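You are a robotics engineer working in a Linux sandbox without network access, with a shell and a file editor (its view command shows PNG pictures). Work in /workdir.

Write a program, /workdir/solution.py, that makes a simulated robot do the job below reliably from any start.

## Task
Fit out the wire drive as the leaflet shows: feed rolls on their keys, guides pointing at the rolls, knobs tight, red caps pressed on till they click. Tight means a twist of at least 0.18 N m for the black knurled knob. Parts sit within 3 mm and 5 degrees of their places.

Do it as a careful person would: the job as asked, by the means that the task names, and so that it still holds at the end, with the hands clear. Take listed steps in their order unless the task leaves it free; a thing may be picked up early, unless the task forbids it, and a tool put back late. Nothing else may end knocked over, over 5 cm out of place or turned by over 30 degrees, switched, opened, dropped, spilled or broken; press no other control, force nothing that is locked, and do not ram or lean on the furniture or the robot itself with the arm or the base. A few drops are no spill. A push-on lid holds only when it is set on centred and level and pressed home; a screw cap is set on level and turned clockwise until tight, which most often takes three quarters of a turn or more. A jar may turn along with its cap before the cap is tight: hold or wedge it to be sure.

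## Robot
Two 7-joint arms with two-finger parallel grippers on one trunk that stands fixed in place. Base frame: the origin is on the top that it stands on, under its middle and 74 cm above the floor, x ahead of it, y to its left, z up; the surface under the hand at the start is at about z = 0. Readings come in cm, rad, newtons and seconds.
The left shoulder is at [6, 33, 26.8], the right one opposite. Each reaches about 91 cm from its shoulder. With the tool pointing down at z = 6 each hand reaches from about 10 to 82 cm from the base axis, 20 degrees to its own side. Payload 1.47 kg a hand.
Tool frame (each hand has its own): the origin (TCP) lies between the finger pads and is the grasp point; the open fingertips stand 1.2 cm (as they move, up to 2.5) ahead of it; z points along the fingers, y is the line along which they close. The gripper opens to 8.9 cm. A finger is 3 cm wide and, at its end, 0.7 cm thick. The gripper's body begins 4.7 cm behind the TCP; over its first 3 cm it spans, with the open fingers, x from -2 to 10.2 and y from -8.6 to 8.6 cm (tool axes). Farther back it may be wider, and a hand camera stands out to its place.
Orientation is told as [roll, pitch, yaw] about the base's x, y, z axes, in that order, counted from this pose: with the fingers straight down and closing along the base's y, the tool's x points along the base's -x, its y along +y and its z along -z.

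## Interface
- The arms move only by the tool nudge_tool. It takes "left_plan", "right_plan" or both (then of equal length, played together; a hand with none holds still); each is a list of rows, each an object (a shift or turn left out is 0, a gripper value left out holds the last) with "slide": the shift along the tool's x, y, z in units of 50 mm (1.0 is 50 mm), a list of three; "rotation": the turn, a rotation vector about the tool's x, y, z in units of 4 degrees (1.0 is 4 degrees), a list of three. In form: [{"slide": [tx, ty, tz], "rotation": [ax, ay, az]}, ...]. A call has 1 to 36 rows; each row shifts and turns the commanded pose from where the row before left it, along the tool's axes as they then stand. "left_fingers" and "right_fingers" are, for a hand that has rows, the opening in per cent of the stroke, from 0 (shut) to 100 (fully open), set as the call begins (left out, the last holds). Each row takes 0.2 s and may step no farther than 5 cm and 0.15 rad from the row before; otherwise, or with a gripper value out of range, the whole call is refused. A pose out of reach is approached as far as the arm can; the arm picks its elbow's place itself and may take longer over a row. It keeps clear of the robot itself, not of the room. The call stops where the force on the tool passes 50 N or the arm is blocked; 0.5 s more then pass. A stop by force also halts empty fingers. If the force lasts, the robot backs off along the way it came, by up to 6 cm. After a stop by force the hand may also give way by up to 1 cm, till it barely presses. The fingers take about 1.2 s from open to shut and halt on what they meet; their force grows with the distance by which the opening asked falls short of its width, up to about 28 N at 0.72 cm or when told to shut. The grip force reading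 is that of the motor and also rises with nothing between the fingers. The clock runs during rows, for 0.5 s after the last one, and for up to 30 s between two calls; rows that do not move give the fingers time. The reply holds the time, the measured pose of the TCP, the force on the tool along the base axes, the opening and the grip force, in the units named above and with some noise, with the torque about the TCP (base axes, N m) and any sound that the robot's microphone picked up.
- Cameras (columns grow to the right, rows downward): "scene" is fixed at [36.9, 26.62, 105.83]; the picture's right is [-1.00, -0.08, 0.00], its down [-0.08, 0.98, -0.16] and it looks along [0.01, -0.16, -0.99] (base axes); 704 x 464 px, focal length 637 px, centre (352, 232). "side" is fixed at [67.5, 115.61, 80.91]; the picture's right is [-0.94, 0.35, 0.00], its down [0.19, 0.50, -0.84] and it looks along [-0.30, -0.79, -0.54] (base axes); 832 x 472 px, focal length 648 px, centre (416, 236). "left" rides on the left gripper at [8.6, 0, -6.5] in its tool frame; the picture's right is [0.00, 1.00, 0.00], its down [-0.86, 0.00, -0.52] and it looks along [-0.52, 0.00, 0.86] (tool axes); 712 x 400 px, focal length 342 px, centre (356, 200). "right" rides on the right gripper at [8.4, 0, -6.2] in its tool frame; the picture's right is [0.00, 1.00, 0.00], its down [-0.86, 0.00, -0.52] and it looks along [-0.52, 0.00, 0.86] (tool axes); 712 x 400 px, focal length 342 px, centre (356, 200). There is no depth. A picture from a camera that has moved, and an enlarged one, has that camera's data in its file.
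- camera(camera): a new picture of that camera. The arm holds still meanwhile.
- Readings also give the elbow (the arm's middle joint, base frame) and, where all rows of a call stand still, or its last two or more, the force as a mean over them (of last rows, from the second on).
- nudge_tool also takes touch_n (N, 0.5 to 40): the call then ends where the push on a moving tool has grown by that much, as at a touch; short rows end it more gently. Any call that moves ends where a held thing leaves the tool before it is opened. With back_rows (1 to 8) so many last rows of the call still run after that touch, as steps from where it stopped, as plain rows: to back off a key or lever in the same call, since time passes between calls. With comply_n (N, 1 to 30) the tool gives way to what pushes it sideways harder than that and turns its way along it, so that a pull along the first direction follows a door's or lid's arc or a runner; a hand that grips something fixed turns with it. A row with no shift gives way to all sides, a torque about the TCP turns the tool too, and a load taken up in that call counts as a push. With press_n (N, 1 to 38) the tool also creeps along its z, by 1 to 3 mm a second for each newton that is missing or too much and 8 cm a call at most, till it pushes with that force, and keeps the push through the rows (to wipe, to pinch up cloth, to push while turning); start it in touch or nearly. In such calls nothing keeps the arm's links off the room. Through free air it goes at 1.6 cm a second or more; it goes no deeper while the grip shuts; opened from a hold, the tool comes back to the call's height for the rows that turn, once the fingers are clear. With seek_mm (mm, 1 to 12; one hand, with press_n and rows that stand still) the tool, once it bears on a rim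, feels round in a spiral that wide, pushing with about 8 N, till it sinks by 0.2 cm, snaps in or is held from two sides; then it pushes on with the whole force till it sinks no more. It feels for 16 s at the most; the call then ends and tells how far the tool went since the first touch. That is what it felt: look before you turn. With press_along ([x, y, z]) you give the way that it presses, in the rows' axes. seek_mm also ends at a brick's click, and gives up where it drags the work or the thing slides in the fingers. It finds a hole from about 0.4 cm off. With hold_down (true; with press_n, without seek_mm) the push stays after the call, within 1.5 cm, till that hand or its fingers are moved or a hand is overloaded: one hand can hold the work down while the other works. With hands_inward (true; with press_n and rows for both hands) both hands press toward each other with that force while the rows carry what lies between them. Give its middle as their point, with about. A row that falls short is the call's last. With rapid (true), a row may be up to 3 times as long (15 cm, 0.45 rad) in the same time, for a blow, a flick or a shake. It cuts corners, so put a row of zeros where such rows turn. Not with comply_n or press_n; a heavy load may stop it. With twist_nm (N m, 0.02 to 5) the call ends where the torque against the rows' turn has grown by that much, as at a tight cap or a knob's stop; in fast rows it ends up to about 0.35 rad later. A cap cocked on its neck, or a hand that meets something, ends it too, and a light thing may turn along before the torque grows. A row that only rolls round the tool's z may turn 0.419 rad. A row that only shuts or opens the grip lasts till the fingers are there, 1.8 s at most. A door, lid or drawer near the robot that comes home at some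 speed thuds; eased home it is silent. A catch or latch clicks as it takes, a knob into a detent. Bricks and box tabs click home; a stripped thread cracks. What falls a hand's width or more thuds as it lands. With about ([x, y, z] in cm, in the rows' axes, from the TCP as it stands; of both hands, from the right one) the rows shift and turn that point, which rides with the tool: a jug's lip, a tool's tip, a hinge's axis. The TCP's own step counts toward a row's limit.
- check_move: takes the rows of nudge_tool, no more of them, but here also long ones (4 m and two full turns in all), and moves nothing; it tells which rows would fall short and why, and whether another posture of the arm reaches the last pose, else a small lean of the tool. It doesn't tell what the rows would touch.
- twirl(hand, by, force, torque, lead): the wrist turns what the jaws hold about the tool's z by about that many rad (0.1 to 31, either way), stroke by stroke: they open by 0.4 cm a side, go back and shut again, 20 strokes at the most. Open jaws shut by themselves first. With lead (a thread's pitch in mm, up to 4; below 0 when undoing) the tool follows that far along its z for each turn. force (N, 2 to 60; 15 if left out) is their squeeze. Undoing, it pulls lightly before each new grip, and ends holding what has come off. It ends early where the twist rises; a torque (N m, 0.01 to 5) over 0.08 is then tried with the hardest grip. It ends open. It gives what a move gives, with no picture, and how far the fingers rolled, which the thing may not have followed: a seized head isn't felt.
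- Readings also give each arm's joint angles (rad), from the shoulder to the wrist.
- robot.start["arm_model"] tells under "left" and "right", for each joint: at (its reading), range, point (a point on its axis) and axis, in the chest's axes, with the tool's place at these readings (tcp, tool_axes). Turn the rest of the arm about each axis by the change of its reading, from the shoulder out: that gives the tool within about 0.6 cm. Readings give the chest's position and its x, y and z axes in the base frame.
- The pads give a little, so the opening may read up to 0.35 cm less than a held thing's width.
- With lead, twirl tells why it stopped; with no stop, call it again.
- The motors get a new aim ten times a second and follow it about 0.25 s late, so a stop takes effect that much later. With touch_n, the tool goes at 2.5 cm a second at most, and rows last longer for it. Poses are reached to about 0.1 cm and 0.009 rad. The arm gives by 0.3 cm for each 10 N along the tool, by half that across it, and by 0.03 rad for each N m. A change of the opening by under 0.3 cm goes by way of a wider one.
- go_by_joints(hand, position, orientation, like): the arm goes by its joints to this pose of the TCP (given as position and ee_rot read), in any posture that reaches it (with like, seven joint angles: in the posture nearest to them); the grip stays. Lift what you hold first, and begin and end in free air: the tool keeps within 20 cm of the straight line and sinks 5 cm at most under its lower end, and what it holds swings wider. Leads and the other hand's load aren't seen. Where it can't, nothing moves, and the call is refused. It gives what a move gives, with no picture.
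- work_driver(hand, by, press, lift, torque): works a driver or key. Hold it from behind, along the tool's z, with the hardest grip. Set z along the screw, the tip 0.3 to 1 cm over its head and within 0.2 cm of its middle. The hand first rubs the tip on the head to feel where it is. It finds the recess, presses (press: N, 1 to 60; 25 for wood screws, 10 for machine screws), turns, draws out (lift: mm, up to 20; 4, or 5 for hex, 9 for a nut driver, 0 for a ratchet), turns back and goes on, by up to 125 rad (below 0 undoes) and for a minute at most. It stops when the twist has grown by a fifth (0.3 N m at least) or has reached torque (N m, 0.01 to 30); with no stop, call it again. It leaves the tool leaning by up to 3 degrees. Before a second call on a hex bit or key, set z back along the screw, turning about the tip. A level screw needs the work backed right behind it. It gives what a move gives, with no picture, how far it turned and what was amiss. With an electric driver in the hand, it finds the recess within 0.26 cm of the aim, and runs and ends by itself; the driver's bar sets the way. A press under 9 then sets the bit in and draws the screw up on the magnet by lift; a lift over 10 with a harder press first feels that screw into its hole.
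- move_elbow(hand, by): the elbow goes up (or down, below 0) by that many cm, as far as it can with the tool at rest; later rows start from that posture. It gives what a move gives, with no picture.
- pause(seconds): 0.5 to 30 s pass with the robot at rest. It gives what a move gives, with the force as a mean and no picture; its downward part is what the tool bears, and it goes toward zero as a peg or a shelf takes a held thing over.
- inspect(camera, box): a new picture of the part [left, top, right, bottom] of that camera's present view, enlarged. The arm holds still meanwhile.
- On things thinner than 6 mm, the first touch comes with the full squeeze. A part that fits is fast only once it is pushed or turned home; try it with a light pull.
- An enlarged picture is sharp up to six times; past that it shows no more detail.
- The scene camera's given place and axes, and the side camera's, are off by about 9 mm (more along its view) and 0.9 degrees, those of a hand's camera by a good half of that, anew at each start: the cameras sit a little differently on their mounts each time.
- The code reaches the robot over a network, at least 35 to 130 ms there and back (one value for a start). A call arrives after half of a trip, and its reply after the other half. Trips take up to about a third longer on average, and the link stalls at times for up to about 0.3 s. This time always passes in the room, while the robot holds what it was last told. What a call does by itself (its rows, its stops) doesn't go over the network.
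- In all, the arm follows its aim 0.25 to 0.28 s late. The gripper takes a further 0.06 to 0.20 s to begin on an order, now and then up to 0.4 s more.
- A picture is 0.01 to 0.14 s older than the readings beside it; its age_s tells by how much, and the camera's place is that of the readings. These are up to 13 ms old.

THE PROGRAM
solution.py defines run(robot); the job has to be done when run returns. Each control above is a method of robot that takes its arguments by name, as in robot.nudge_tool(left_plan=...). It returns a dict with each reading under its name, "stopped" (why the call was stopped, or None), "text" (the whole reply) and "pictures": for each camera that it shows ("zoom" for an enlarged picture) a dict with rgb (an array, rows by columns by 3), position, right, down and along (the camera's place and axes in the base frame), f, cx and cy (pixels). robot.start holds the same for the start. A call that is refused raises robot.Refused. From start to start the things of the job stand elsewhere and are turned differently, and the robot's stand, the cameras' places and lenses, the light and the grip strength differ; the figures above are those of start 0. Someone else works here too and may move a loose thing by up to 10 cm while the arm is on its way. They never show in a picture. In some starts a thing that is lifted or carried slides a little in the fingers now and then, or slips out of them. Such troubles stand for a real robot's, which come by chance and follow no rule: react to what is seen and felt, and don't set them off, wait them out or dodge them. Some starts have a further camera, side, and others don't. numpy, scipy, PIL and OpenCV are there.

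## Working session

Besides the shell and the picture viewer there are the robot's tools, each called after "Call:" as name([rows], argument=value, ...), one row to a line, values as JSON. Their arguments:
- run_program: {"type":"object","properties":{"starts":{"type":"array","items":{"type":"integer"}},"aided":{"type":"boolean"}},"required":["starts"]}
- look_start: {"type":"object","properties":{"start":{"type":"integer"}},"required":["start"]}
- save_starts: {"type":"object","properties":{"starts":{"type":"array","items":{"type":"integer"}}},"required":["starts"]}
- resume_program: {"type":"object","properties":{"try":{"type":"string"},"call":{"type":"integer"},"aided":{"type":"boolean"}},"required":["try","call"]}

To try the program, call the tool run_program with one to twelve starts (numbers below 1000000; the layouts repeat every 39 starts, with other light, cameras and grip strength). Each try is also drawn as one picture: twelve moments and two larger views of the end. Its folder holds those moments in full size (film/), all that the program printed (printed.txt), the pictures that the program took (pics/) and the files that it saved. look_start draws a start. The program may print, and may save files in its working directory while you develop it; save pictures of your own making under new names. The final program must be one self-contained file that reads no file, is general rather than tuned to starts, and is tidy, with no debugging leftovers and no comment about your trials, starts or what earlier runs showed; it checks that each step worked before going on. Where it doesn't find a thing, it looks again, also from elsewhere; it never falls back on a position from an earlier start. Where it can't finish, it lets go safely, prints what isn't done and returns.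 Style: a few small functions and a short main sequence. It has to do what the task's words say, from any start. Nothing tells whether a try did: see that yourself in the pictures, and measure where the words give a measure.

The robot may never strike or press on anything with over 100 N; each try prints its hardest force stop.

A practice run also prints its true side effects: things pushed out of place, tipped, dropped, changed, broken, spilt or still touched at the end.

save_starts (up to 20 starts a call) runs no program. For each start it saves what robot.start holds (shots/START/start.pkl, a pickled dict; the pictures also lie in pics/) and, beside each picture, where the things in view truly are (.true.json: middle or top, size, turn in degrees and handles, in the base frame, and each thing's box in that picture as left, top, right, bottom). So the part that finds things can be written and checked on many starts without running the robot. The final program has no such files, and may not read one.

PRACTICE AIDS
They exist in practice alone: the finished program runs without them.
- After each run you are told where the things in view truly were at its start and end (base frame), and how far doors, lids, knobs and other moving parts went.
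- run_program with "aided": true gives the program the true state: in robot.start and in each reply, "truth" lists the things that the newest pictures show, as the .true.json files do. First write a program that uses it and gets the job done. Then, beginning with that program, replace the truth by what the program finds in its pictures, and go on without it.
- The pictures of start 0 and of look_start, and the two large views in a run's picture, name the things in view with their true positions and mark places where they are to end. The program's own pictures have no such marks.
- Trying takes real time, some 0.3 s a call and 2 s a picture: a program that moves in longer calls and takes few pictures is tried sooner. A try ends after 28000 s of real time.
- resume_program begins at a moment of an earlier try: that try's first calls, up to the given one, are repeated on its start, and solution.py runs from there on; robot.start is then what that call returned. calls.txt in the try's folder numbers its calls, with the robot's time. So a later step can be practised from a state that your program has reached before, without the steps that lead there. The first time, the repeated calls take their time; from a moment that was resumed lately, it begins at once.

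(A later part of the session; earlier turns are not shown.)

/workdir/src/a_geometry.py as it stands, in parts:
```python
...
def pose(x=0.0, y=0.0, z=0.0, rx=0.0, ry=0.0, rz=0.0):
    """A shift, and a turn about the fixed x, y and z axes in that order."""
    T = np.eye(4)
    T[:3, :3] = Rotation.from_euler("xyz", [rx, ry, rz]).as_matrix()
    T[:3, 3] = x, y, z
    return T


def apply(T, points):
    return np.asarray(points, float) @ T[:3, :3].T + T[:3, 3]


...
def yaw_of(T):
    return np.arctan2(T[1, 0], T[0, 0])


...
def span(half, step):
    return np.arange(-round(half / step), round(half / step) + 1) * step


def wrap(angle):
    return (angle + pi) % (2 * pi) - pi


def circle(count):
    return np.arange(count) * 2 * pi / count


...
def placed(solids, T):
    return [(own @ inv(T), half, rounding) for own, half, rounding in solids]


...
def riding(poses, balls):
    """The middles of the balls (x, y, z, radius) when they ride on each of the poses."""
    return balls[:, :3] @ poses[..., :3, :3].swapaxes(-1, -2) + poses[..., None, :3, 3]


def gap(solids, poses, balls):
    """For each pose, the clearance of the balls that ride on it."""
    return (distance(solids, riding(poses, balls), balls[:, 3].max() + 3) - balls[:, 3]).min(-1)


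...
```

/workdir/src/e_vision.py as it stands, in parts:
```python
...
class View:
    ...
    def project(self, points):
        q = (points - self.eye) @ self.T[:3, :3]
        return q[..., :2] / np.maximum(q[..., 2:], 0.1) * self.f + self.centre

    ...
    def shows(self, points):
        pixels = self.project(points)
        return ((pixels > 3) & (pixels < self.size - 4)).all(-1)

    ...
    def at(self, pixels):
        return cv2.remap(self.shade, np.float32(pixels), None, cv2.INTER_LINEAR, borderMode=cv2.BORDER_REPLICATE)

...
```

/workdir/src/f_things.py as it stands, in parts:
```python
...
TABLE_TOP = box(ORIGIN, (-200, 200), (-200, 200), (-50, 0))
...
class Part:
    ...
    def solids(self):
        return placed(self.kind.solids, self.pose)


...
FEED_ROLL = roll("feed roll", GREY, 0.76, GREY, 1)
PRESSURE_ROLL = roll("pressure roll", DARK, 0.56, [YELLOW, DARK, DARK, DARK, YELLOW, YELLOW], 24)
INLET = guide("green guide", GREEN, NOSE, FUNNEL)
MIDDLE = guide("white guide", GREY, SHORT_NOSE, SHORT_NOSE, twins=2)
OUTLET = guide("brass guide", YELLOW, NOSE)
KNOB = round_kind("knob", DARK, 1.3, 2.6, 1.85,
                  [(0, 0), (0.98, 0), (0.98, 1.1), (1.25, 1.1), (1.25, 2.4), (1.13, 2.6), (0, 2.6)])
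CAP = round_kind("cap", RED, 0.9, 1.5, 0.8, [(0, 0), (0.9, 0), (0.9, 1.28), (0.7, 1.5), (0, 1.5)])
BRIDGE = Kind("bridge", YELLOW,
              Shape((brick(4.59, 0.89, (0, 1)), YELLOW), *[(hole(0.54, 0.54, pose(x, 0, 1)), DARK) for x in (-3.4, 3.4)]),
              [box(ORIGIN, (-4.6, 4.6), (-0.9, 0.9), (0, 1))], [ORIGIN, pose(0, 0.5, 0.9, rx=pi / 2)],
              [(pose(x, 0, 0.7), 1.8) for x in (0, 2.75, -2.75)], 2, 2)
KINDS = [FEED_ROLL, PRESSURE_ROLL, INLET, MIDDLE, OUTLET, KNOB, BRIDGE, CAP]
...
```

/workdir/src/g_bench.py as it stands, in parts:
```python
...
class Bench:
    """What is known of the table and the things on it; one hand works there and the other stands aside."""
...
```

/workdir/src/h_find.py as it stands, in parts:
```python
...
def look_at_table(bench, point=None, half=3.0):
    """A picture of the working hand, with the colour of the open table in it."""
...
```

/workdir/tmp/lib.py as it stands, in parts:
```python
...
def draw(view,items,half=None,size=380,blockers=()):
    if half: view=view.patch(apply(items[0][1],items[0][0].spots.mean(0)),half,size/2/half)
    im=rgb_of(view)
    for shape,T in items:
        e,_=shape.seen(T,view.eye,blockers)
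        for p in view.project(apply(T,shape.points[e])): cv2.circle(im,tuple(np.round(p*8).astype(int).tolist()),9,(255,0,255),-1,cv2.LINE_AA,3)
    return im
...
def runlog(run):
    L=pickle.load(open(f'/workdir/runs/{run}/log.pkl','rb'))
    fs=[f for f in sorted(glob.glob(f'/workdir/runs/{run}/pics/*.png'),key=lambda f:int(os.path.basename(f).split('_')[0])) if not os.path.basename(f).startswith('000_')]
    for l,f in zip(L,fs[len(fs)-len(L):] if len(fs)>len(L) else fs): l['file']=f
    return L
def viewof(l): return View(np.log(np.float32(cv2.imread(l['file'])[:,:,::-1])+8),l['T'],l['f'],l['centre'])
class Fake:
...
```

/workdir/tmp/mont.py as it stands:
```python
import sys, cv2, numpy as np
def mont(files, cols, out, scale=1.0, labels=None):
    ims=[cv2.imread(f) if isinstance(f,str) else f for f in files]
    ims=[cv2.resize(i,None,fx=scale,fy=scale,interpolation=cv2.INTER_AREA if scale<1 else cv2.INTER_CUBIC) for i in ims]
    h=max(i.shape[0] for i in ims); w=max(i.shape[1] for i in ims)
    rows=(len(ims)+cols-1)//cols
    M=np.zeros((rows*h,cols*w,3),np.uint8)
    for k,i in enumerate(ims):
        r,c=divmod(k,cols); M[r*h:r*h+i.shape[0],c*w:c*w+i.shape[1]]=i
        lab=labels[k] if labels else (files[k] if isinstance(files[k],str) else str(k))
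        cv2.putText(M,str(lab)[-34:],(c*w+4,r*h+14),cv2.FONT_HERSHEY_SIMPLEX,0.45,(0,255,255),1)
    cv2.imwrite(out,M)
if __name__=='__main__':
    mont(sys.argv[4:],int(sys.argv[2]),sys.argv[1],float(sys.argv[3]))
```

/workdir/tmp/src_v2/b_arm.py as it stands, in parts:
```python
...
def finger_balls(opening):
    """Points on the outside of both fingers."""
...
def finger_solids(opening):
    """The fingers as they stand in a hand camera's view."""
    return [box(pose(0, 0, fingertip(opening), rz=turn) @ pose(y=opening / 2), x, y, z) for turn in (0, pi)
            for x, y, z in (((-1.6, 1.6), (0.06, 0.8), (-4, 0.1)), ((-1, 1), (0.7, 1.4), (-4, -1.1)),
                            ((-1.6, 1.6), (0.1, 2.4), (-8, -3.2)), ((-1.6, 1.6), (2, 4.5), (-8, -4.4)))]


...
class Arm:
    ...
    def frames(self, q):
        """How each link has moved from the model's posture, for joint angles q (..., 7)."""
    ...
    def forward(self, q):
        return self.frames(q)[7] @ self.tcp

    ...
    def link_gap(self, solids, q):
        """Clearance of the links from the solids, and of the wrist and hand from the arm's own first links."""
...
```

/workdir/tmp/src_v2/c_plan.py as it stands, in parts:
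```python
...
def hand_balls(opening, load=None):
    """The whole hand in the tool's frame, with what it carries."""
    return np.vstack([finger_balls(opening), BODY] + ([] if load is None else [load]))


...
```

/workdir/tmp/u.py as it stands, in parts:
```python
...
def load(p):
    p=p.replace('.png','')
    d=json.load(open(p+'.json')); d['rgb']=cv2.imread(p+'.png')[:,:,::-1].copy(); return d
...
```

Call:
run_program(starts=[2,4,9,18,31,30], aided=true)

```text
start 2: the program ran to its end; ended at 220 s after 120 calls; force stops 0; side effects: none; picture: runs/014_start2/film.png
truly, at the start (base frame, cm): silver feed roll middle [18.8, -38.7, 0.6], turned -60.0 degrees; black pressure roll middle [24.6, -11.7, 0.6], turned -27.0 degrees; silver feed roll middle [18.0, -20.6, 0.6], turned -161.0 degrees; black pressure roll middle [10.4, -11.8, 0.6], turned -111.0 degrees; yellow bridge middle [16.6, -2.2, 0.5], turned 114.0 degrees; green inlet guide middle [44.3, -33.1, 0.7], turned 122.0 degrees; white double guide middle [60.7, -20.5, 1.8], turned -11.0 degrees; brass outlet guide middle [62.3, -28.1, 1.8], turned -109.0 degrees; black knurled knob middle [38.0, -43.8, 1.3], turned -45.0 degrees; red axle cap middle [34.0, -40.4, 0.8], turned -64.0 degrees; black knurled knob middle [49.8, -49.7, 1.3], turned 69.0 degrees; red axle cap middle [43.7, -37.0, 0.8], turned -132.0 degrees; leaflet middle [46.2, 3.3, 13.3], turned -54.0 degrees
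truly, at the end (base frame, cm): silver feed roll middle [18.8, -38.7, 0.6], turned -60.0 degrees; black pressure roll middle [24.6, -11.7, 0.6], turned -27.0 degrees; silver feed roll middle [18.0, -20.6, 0.6], turned -161.0 degrees; black pressure roll middle [10.4, -11.8, 0.6], turned -111.0 degrees; yellow bridge middle [16.6, -2.2, 0.5], turned 114.0 degrees; green inlet guide middle [44.3, -33.1, 0.7], turned 122.0 degrees; white double guide middle [60.7, -20.5, 1.8], turned -11.0 degrees; brass outlet guide middle [62.3, -28.1, 1.8], turned -109.0 degrees; black knurled knob middle [38.0, -43.8, 1.3], turned -45.0 degrees; red axle cap middle [34.0, -40.4, 0.8], turned -64.0 degrees; black knurled knob middle [49.8, -49.7, 1.3], turned 69.0 degrees; red axle cap middle [43.7, -37.0, 0.8], turned -132.0 degrees
[]
cpu 136 pictures 69 calls 120

start 4: the program ran to its end; ended at 134 s after 64 calls; force stops 0; side effects: none; picture: runs/014_start4/film.png
truly, at the start (base frame, cm): silver feed roll middle [36.3, 41.2, 0.6], turned -180.0 degrees; black pressure roll middle [43.5, 36.9, 0.6], turned 6.0 degrees; silver feed roll middle [31.9, 53.3, 0.6], turned -158.0 degrees; black pressure roll middle [50.7, 39.2, 0.6], turned -160.0 degrees; yellow bridge middle [19.1, 37.6, 0.5], turned -88.0 degrees; green inlet guide middle [30.1, 8.1, 1.8], turned -110.0 degrees; white double guide middle [34.9, -0.5, 1.8], turned -150.0 degrees; brass outlet guide middle [27.8, -6.1, 1.8], turned 167.0 degrees; black knurled knob middle [10.4, 20.5, 1.3], turned 18.0 degrees; red axle cap middle [19.0, 13.5, 0.8], turned 163.0 degrees; black knurled knob middle [13.8, -6.1, 1.3], turned 6.0 degrees; red axle cap middle [9.5, 13.8, 0.8],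 turned 122.0 degrees; leaflet middle [62.1, 10.3, 13.3], turned -140.0 degrees
truly, at the end (base frame, cm): silver feed roll middle [36.3, 41.2, 0.6], turned -180.0 degrees; black pressure roll middle [43.5, 36.9, 0.6], turned 6.0 degrees; silver feed roll middle [31.9, 53.3, 0.6], turned -158.0 degrees; black pressure roll middle [50.7, 39.2, 0.6], turned -160.0 degrees; yellow bridge middle [19.1, 37.6, 0.5], turned -88.0 degrees; green inlet guide middle [30.1, 8.1, 1.8], turned -110.0 degrees; white double guide middle [34.9, -0.5, 1.8], turned -150.0 degrees; brass outlet guide middle [27.8, -6.1, 1.8], turned 167.0 degrees; black knurled knob middle [10.4, 20.5, 1.3], turned 18.0 degrees; red axle cap middle [19.0, 13.5, 0.8], turned 163.0 degrees; black knurled knob middle [13.8, -6.1, 1.3], turned 6.0 degrees; red axle cap middle [9.5, 13.8, 0.8], turned 122.0 degrees; leaflet middle [62.1, 10.3, 13.3], turned -140.0 degrees
[]
cpu 87 pictures 35 calls 64

start 9: the program ran to its end; ended at 134 s after 65 calls; force stops 0; side effects: none; picture: runs/014_start9/film.png
truly, at the start (base frame, cm): silver feed roll middle [17.4, -15.6, 0.6], turned 79.0 degrees; black pressure roll middle [13.2, -0.5, 0.6], turned -120.0 degrees; silver feed roll middle [-1.2, -13.8, 0.6], turned -30.0 degrees; black pressure roll middle [6.6, 10.1, 0.6], turned -173.0 degrees; yellow bridge middle [20.8, 13.2, 0.5], turned 168.0 degrees; green inlet guide middle [39.0, -13.2, 0.7], turned -124.0 degrees; white double guide middle [44.9, -18.7, 2.0], turned 45.0 degrees; brass outlet guide middle [35.0, -28.9, 1.8], turned -79.0 degrees; black knurled knob middle [31.5, -23.5, 1.3], turned 62.0 degrees; red axle cap middle [37.2, -10.1, 0.8],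 turned 153.0 degrees; black knurled knob middle [24.6, -32.7, 1.3], turned 124.0 degrees; red axle cap middle [44.8, -27.7, 0.8], turned -74.0 degrees; leaflet middle [53.4, 5.0, 13.3], turned -59.0 degrees
truly, at the end (base frame, cm): silver feed roll middle [17.4, -15.6, 0.6], turned 79.0 degrees; black pressure roll middle [13.2, -0.5, 0.6], turned -120.0 degrees; silver feed roll middle [-1.2, -13.8, 0.6], turned -30.0 degrees; black pressure roll middle [6.6, 10.1, 0.6], turned -173.0 degrees; yellow bridge middle [20.8, 13.2, 0.5], turned 168.0 degrees; green inlet guide middle [39.0, -13.2, 0.7], turned -124.0 degrees; white double guide middle [44.9, -18.7, 2.0], turned 45.0 degrees; brass outlet guide middle [35.0, -28.9, 1.8], turned -79.0 degrees; black knurled knob middle [31.5, -23.5, 1.3], turned 62.0 degrees; red axle cap middle [37.2, -10.1, 0.8], turned 153.0 degrees; black knurled knob middle [24.6, -32.7, 1.3], turned 124.0 degrees; red axle cap middle [44.8, -27.7, 0.8], turned -74.0 degrees; leaflet middle [53.4, 5.0, 13.3], turned -59.0 degrees
[]
cpu 89 pictures 39 calls 65

start 18: the program ran to its end; ended at 148 s after 72 calls; force stops 0; side effects: none; picture: runs/014_start18/film.png
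truly, at the start (base frame, cm): silver feed roll middle [18.8, 40.1, 0.6], turned -161.0 degrees; black pressure roll middle [42.5, 21.2, 0.6], turned -77.0 degrees; silver feed roll middle [42.1, 44.2, 0.6], turned -123.0 degrees; black pressure roll middle [54.8, 35.5, 0.6], turned 38.0 degrees; yellow bridge middle [15.9, 30.5, 0.5], turned -119.0 degrees; green inlet guide middle [27.8, 10.2, 1.8], turned 48.0 degrees; white double guide middle [31.5, -4.4, 1.8], turned 100.0 degrees; brass outlet guide middle [21.6, 1.1, 2.0], turned -45.0 degrees; black knurled knob middle [17.7, 23.8, 1.3], turned -179.0 degrees; red axle cap middle [32.3, 6.3, 0.8], turned -145.0 degrees; black knurled knob middle [8.4, 13.5, 1.3], turned 16.0 degrees; red axle cap middle [23.1, 13.8, 0.8], turned 9.0 degrees; leaflet middle [57.6, 10.4, 13.3], turned -129.0 degrees
truly, at the end (base frame, cm): silver feed roll middle [18.8, 40.1, 0.6], turned -161.0 degrees; black pressure roll middle [42.5, 21.2, 0.6], turned -77.0 degrees; silver feed roll middle [42.1, 44.2, 0.6], turned -123.0 degrees; black pressure roll middle [54.8, 35.5, 0.6], turned 38.0 degrees; yellow bridge middle [15.9, 30.5, 0.5], turned -119.0 degrees; green inlet guide middle [27.8, 10.2, 1.8], turned 48.0 degrees; white double guide middle [31.5, -4.4, 1.8], turned 100.0 degrees; brass outlet guide middle [21.6, 1.1, 2.0], turned -45.0 degrees; black knurled knob middle [17.7, 23.8, 1.3], turned -179.0 degrees; red axle cap middle [32.3, 6.3, 0.8], turned -145.0 degrees; black knurled knob middle [8.4, 13.5, 1.3], turned 16.0 degrees; red axle cap middle [23.1, 13.8, 0.8], turned 9.0 degrees; leaflet middle [57.6, 10.4, 13.3], turned -129.0 degrees
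[]
cpu 100 pictures 44 calls 72

start 31: the program ran to its end; ended at 135 s after 68 calls; force stops 0; side effects: none; picture: runs/014_start31/film.png
truly, at the start (base frame, cm): silver feed roll middle [12.5, -9.9, 0.6], turned -127.0 degrees; black pressure roll middle [25.9, 1.1, 0.6], turned 101.0 degrees; silver feed roll middle [-5.9, 6.0, 0.6], turned 99.0 degrees; black pressure roll middle [16.2, 6.8, 0.6], turned 36.0 degrees; yellow bridge middle [8.4, 11.8, 0.5], turned 0.0 degrees; green inlet guide middle [42.4, -15.6, 2.0], turned 45.0 degrees; white double guide middle [44.9, -18.7, 2.0], turned 45.0 degrees; brass outlet guide middle [49.6, -18.9, 1.8], turned -161.0 degrees; black knurled knob middle [23.2, -38.0, 1.3], turned 63.0 degrees; red axle cap middle [30.0, -29.7, 0.8], turned 120.0 degrees; black knurled knob middle [29.4, -22.6, 1.3], turned 88.0 degrees; red axle cap middle [37.2, -28.7, 0.8], turned -11.0 degrees; leaflet middle [47.1, 10.9, 13.3], turned -60.0 degrees
truly, at the end (base frame, cm): silver feed roll middle [12.5, -9.9, 0.6], turned -127.0 degrees; black pressure roll middle [25.9, 1.1, 0.6], turned 101.0 degrees; silver feed roll middle [-5.9, 6.0, 0.6], turned 99.0 degrees; black pressure roll middle [16.2, 6.8, 0.6], turned 36.0 degrees; yellow bridge middle [8.4, 11.8, 0.5], turned 0.0 degrees; green inlet guide middle [42.4, -15.6, 2.0], turned 45.0 degrees; white double guide middle [44.9, -18.7, 2.0], turned 45.0 degrees; brass outlet guide middle [49.6, -18.9, 1.8], turned -161.0 degrees; black knurled knob middle [23.2, -38.0, 1.3], turned 63.0 degrees; red axle cap middle [30.0, -29.7, 0.8], turned 120.0 degrees; black knurled knob middle [29.4, -22.6, 1.3], turned 88.0 degrees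; red axle cap middle [37.2, -28.7, 0.8], turned -11.0 degrees; leaflet middle [47.1, 10.9, 13.3], turned -60.0 degrees
[]
cpu 93 pictures 41 calls 68

start 30: the program ran to its end; ended at 261 s after 130 calls; force stops 0; side effects: none; picture: runs/014_start30/film.png
truly, at the start (base frame, cm): silver feed roll middle [38.8, 42.2, 0.6], turned -91.0 degrees; black pressure roll middle [50.0, 19.7, 0.6], turned 1.0 degrees; silver feed roll middle [51.2, 45.2, 0.6], turned -66.0 degrees; black pressure roll middle [48.9, 30.8, 0.6], turned -115.0 degrees; yellow bridge middle [22.1, 32.7, 0.5], turned 5.0 degrees; green inlet guide middle [46.8, 9.3, 1.8], turned 131.0 degrees; white double guide middle [25.7, 4.2, 1.8], turned -51.0 degrees; brass outlet guide middle [18.0, -7.6, 0.7], turned 86.0 degrees; black knurled knob middle [21.6, 17.1, 1.3], turned 122.0 degrees; red axle cap middle [34.8, 0.3, 0.8], turned -8.0 degrees; black knurled knob middle [16.4, 9.5, 1.3], turned -157.0 degrees; red axle cap middle [14.4, -2.2, 0.8], turned -99.0 degrees; leaflet middle [59.2, -3.6, 13.3], turned -140.0 degrees
truly, at the end (base frame, cm): silver feed roll middle [38.8, 42.2, 0.6], turned -91.0 degrees; black pressure roll middle [50.0, 19.7, 0.6], turned 1.0 degrees; silver feed roll middle [51.2, 45.2, 0.6], turned -66.0 degrees; black pressure roll middle [48.9, 30.8, 0.6], turned -115.0 degrees; yellow bridge middle [22.1, 32.7, 0.5], turned 5.0 degrees; green inlet guide middle [46.8, 9.3, 1.8], turned 131.0 degrees; white double guide middle [25.7, 4.2, 1.8], turned -51.0 degrees; brass outlet guide middle [18.0, -7.6, 0.7], turned 86.0 degrees; black knurled knob middle [21.6, 17.1, 1.3], turned 122.0 degrees; red axle cap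 middle [34.8, 0.3, 0.8], turned -8.0 degrees; black knurled knob middle [16.4, 9.5, 1.3], turned -157.0 degrees; red axle cap middle [14.4, -2.2, 0.8], turned -99.0 degrees; leaflet middle [59.2, -3.6, 13.3], turned -140.0 degrees
['bridge']
cpu 140 pictures 56 calls 130
```

```bash
cd /workdir; export OMP_NUM_THREADS=1; mv src/i_grasp.py tmp/hold/; cat > tmp/t6.py <<'E'
from lib import *
NAMES={'silver feed roll':FEED_ROLL,'black pressure roll':PRESSURE_ROLL,'green inlet guide':INLET,'white double guide':MIDDLE,'brass outlet guide':OUTLET,'black knurled knob':KNOB,'yellow bridge':BRIDGE,'red axle cap':CAP}
BY={k.name:k for k in KINDS}
def truth(s):
    d={}
    for f in glob.glob(f'/workdir/shots/{s%39}/pics/*.true.json'):
        for t in json.load(open(f))['things']: d[tuple(t['centre'])]=t
    return list(d.values())
def centre(p): return apply(p.pose,{INLET:(.4,0,1.8),OUTLET:(1,0,1.8)}.get(p.kind,inv(p.kind.solids[0][0])[:3,3]))
def setup(s,l):
    """bench whose hand 'takes' the logged picture"""
    b=Bench(Fake(s));b.drive=l['drive'];b.leaflet=l['leaflet']
    if l['cam']=='right': b.hand,b.other=b.other,b.hand
    v=viewof(l); v.blockers=placed(finger_solids(l['opening']),l['tool'])
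    b.hand.look=lambda *a:v
    b.loose=[Part(BY[k],T) for k,T in l['loose']]; b.fitted=[Part(BY[k],T) for k,T in l['fitted']]
    return b,look_at_table(b)
E
cat > tmp/t12.py <<'E'
from t6 import *
for s in (2,4,9,18,31,30):
    L=runlog(f'014_start{s}'); TT=truth(s)
    print(s,'views',sum(l['tag']=='notice' and l['point'] is None for l in L),'zooms',sum(l['tag']=='notice' and l['point'] is not None for l in L),end=' ')
    for k,T in L[-1]['loose']:
        p=Part(BY[k],T); t=min((t for t in TT if NAMES.get(t['name']) is p.kind),key=lambda t:norm(centre(p)-t['centre']))
        e=norm(centre(p)-t['centre']); dy=np.degrees(wrap(yaw_of(T)-np.radians(t['yaw'])))
        print(f"{k[:5]} {e:.2f}"+(f"/{dy:.0f}" if p.kind.spins==2 else '')+('' if p.upright else 'L'),end='; ')
    print()
E
python3 tmp/t12.py; grep -h -E "leaflet|REFUSED|Trying|gliding" runs/014_*/trace.txt | cut -c1-200; grep -h found runs/014_*/trace.txt | awk '{print $3,$NF}' | sort | tr '\n' ' '; grep -h -o "dq [0-9.]*" runs/014_*/trace.txt | sort | uniq -c | sort -k3 -n | tail -8
```

```text
2 views 7 zooms 53 cap 0.07; green 0.02/-0L; brass 50.64/-135; press 0.08; knob 0.08; knob 17.51; feed  0.04; feed  0.03; bridg 0.01/180; cap 0.06; white 0.09/-0; press 25.16; 
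4 views 3 zooms 23 cap 0.11; bridg 0.05/-180; knob 0.03; press 16.76L; press 0.08; feed  0.03; feed  0.05; green 0.12/-0; knob 30.25L; cap 0.06; brass 0.07/1; white 0.03/-179; 
9 views 3 zooms 27 brass 0.07/-1; knob 39.84L; knob 0.06; press 0.11; feed  0.04; feed  0.04; green 0.03/1L; bridg 0.07/0; press 7.12L; white 0.03/179; cap 0.07; cap 0.06; 
18 views 3 zooms 32 bridg 0.06/-180; knob 0.06; knob 0.12; feed  0.06; feed  0.04; cap 0.12; green 0.09/-0; brass 28.70/-15L; press 0.09; cap 0.07; press 17.55L; white 0.09/0; 
31 views 3 zooms 29 cap 0.09; cap 0.05; bridg 0.11/-0; knob 0.02; knob 37.58; feed  0.04; press 0.03; feed  0.08; green 0.07/-3; white 1.87/-107; brass 0.04/-1; press 20.94L; 
30 views 12 zooms 35 knob 0.06; knob 8.14; press 0.12; feed  0.07; feed  0.16; cap 0.11; cap 0.16; green 0.03/0; press 0.04; brass 0.04/-0L; white 0.08/180; 
    # leaflet [  50.025   16.387   -0.       0.       0.    -127.463] 0.754
    # leaflet [ 38.372  -2.203  -0.      0.      0.    -51.702] 0.727
    # leaflet [  53.037    4.001   -0.       0.       0.    -140.49 ] 0.704
    # leaflet [ 38.706   6.061  -0.      0.      0.    -59.748] 0.768
    # leaflet [  55.981   17.725   -0.       0.       0.    -137.916] 0.770
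    # leaflet [ 45.489  -0.055  -0.      0.      0.    -57.629] 0.793
brass 0.627 brass 0.692 brass 0.729 brass 0.914 brass 0.925 brass 0.961 bridge 0.840 bridge 0.908 bridge 0.958 bridge 0.974 bridge 0.989 cap 0.886 cap 0.943 cap 0.956 cap 0.957 cap 0.957 cap 0.969 cap 0.971 cap 0.971 cap 0.971 cap 0.986 cap 1.000 cap 1.000 feed 0.692 feed 0.740 feed 0.868 feed 0.875 feed 0.923 feed 0.929 feed 0.942 feed 0.952 feed 0.971 feed 0.971 feed 0.971 feed 0.990 green 0.750 green 0.752 green 0.803 green 0.890 green 0.915 green 0.941 knob 0.617 knob 0.694 knob 0.700 knob 0.706 knob 0.730 knob 0.774 knob 0.800 knob 0.802 knob 0.854 knob 0.865 knob 0.865 knob 0.890 pressure 0.677 pressure 0.718 pressure 0.747 pressure 0.782 pressure 0.838 pressure 0.849 pressure 0.854 pressure 0.859 pressure 0.875 pressure 0.891 pressure 0.977 pressure 0.977 white 0.703 white 0.823 white 0.884 white 0.885 white 0.912 white 0.982       4 dq 0.10
      4 dq 0.11
      5 dq 0.12
      1 dq 0.13
      1 dq 0.16
      2 dq 0.17
      1 dq 1.77
      1 dq 2.44
```

```bash
cd /workdir; export OMP_NUM_THREADS=1; cat > tmp/t12.py <<'E'
from t6 import *
ims=[];labs=[]
for s in (2,4,9,18,31,30):
    L=runlog(f'014_start{s}'); TT=truth(s)
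    for l,n in zip(L,L[1:]+[L[-1]]):
        if l['tag']!='notice' or l['point'] is None: continue
        new=n['loose'][len(l['loose']):]
        for k,T in new:
            p=Part(BY[k],T); e=min(norm(centre(p)-t['centre']) for t in TT if NAMES.get(t['name']) is p.kind)
            if e>.5: b,v=setup(s,l); ims.append(draw(v,[(p.kind.shape,T)],5,260)); labs.append(f"{s} {l['k']} {k}")
mont(ims,5,'tmp/m1.png',1,labs)
E
python3 tmp/t12.py; grep -h -B2 -A2 -E "dq [12]" runs/014_*/trace.txt | cut -c1-200
```

```text
77 go_by  169.1 [27.55, 32.33, 29.52] [0.061, 0.435, 1.878] [1.0, 0.2, 0.2] 8.9  dq 0.03 
78 go_by  170.9 [11.44, 12.71, 36.64] [0.063, 0.334, 1.346] [0.1, 0.2, 0.2] 8.9  dq 0.05 
79 go_by  174.7 [-14.35, 22.96, 38.71] [0.0, 0.248, 0.812] [0.0, 0.7, 0.5] 8.9  dq 1.77 
80 go_by  176.3 [-13.29, 23.83, 33.94] [0.005, 0.195, 0.721] [-0.3, 0.1, -0.5] 8.9  dq 0.05 
81 go_by  177.7 [-13.41, 19.1, 27.33] [0.016, 0.192, 0.722] [0.9, 0.1, -0.4] 8.9  dq 0.00 
--
    # drive 0.942
3 go_by  9.3 [38.7, -5.99, 81.82] [1.377, -0.3, -0.94] [0.2, 0.6, -0.9] 8.86  dq 0.04 
4 go_by  13.4 [-10.5, -31.49, 103.89] [2.751, -0.044, -1.04] [0.5, -0.2, 0.5] 8.86  dq 2.44 
5 go_by  15.0 [-4.04, -28.45, 104.22] [2.702, -0.037, -1.061] [-0.9, 0.1, 0.9] 8.86  dq 0.03 
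6 go_by  16.8 [-6.56, -51.42, 105.42] [2.887, 0.686, -2.107] [-0.9, -0.7, -0.8] 8.86  dq 0.02 
```

View /workdir/tmp/m1.png

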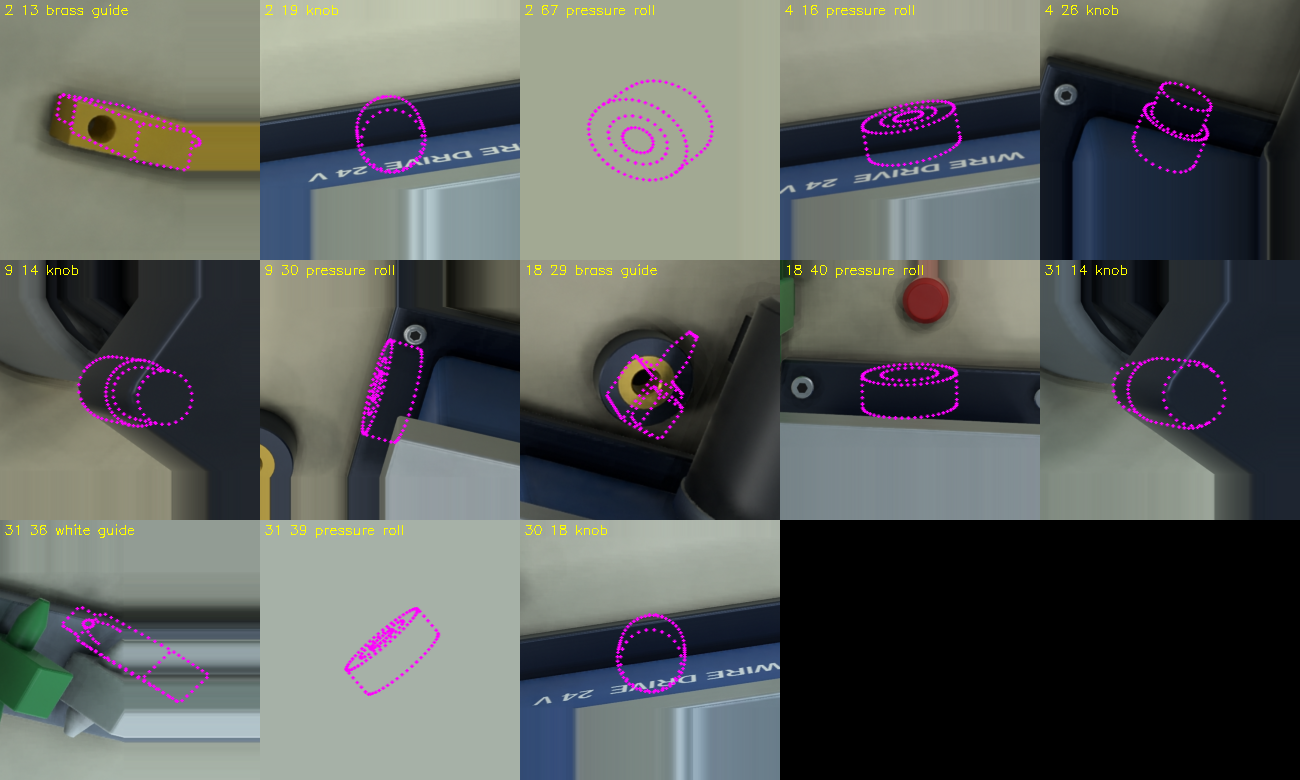

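```bash
cd /workdir; export OMP_NUM_THREADS=1; cat > tmp/t12.py <<'E'
from t6 import *
def rect(v,T,hx,hy,cm=16):
    P=np.stack([*np.meshgrid(span(hx,1/cm),-span(hy,1/cm))],-1); P=np.concatenate([P,0*P[...,:1]],-1)
    im=np.clip(np.exp(v.at(v.project(apply(T,P))))-8,0,255); im=(255*(im/255)**.55).astype(np.uint8)[:,:,::-1].copy()
    for x in span(hx,1):
        for y in span(hy,1): cv2.circle(im,(int((x+hx)*cm),int((hy-y)*cm)),1 if x%5 or y%5 else 2,(0,0,255),-1)
    return im
ims=[];labs=[]
for s in (9,31,18):
    L=runlog(f'014_start{s}')
    for l in [l for l in L if l['tag']=='notice' and l['point'] is None][:3]:
        v=viewof(l); e=apply(inv(l['drive']),v.eye)
        if len(ims)<4 and v.shows(apply(l['drive'],[(0,-6,-7),(11,0,-7),(-11,0,-7)])).sum()>1: ims.append(rect(v,l['drive']@pose(z=-7.2),15,10,20)); labs.append(f"{s} {e.round()}")
for s,k in ((9,14),(31,14)):
    L=runlog(f'014_start{s}'); l=[l for l in L[:k] if l['point'] is None][-1]; v=viewof(l); ims.append(rect(v,pose(z=0),15,10,20)); labs.append(str(v.eye.round()))
mont(ims,2,'tmp/m1.png',1,labs)
E
python3 tmp/t12.py
```

```text
(no output)
```

View /workdir/tmp/m1.png

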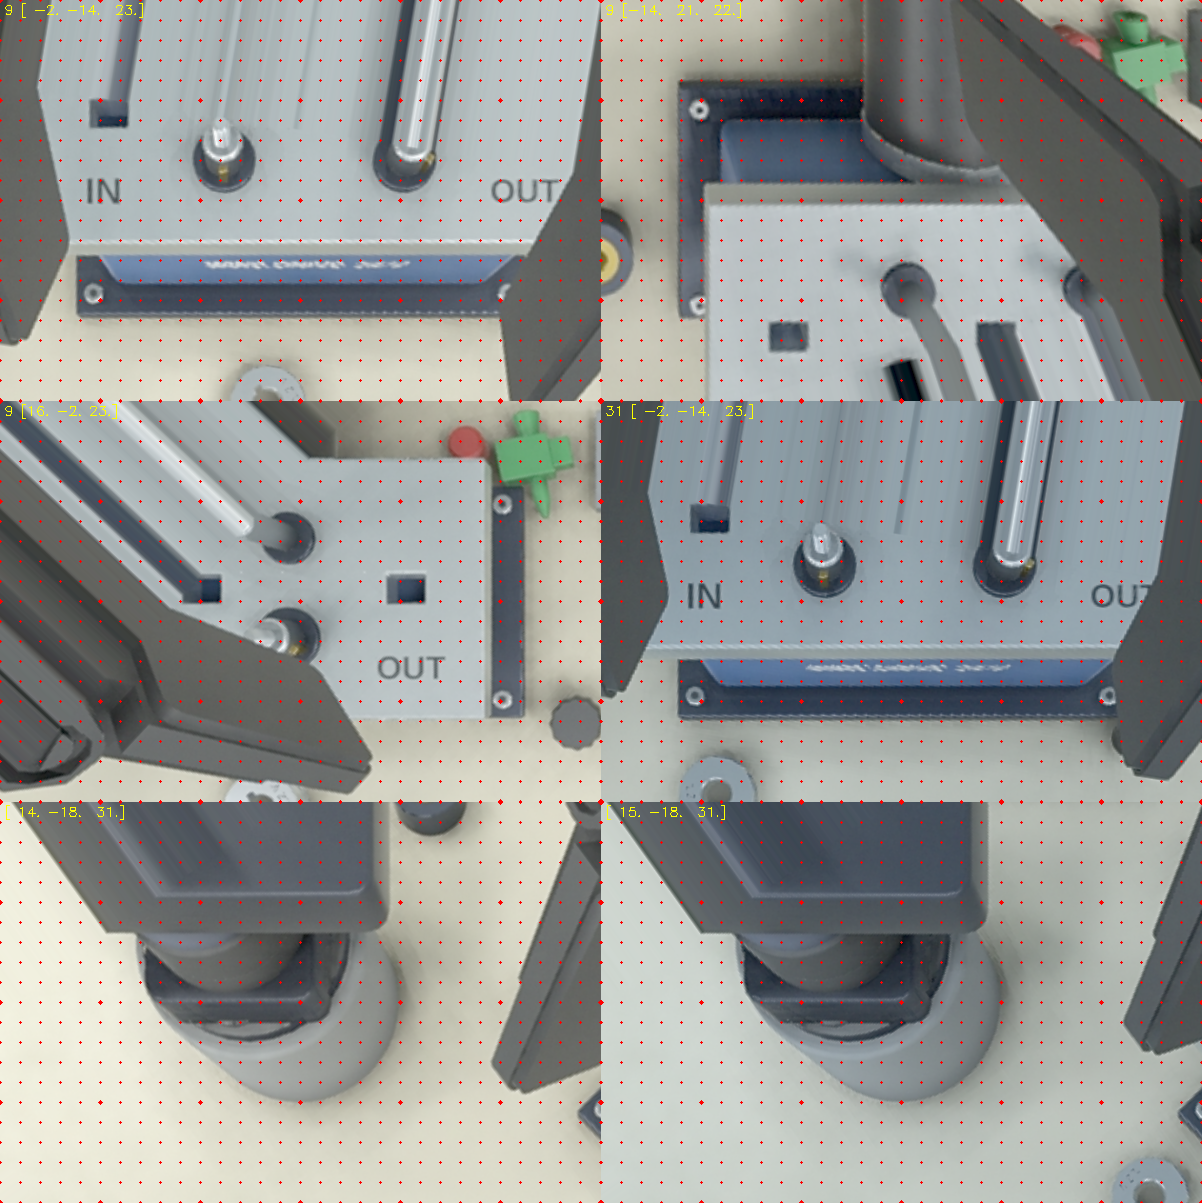

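```bash
cd /workdir; export OMP_NUM_THREADS=1; cat > tmp/t12.py <<'E'
from t6 import *
b=Bench(Fake(4)); h=b.other; R=[]
for q2 in np.arange(-1,.01,.1):
  for q4 in np.arange(.6,2.3,.1):
    for q6 in np.arange(1.5,2.6,.1):
        q=np.array([0,q2,0,q4,0,q6,-2.]); F=h.frames(q); T=h.forward(q)
        r=max((norm(riding(F[k],B)[:,:2]-h.foot[:2,3],axis=1)+B[:,3]).max() for k,B in h.links+[(7,np.c_[apply(h.tcp,finger_balls(8.9)[:,:3]),finger_balls(8.9)[:,3]])])
        g=min(h.link_gap([TABLE_TOP],q),gap(h.column,T,hand_balls(8.9)))
        if g>2.5: R.append((r,q2,q4,q6,T[2,3],np.degrees(np.arccos(-T[2,2])),g))
R=np.array(sorted(R))
for lim in (5,15,30,45,90): print(lim,R[R[:,5]<lim][0].round(2))
E
python3 tmp/t12.py; ls runs/014_start4/film | head -3
```

```text
5 [19.68 -0.6   1.3   2.5  60.02  3.35  3.  ]
15 [18.82 -0.5   1.    2.5  65.41  8.11  3.  ]
30 [18.52 -0.4   0.7   2.5  70.11 19.57  3.  ]
45 [18.52 -0.4   0.7   2.5  70.11 19.57  3.  ]
90 [18.52 -0.4   0.7   2.5  70.11 19.57  3.  ]
00_0s.png
01_9s.png
02_21s.png
```

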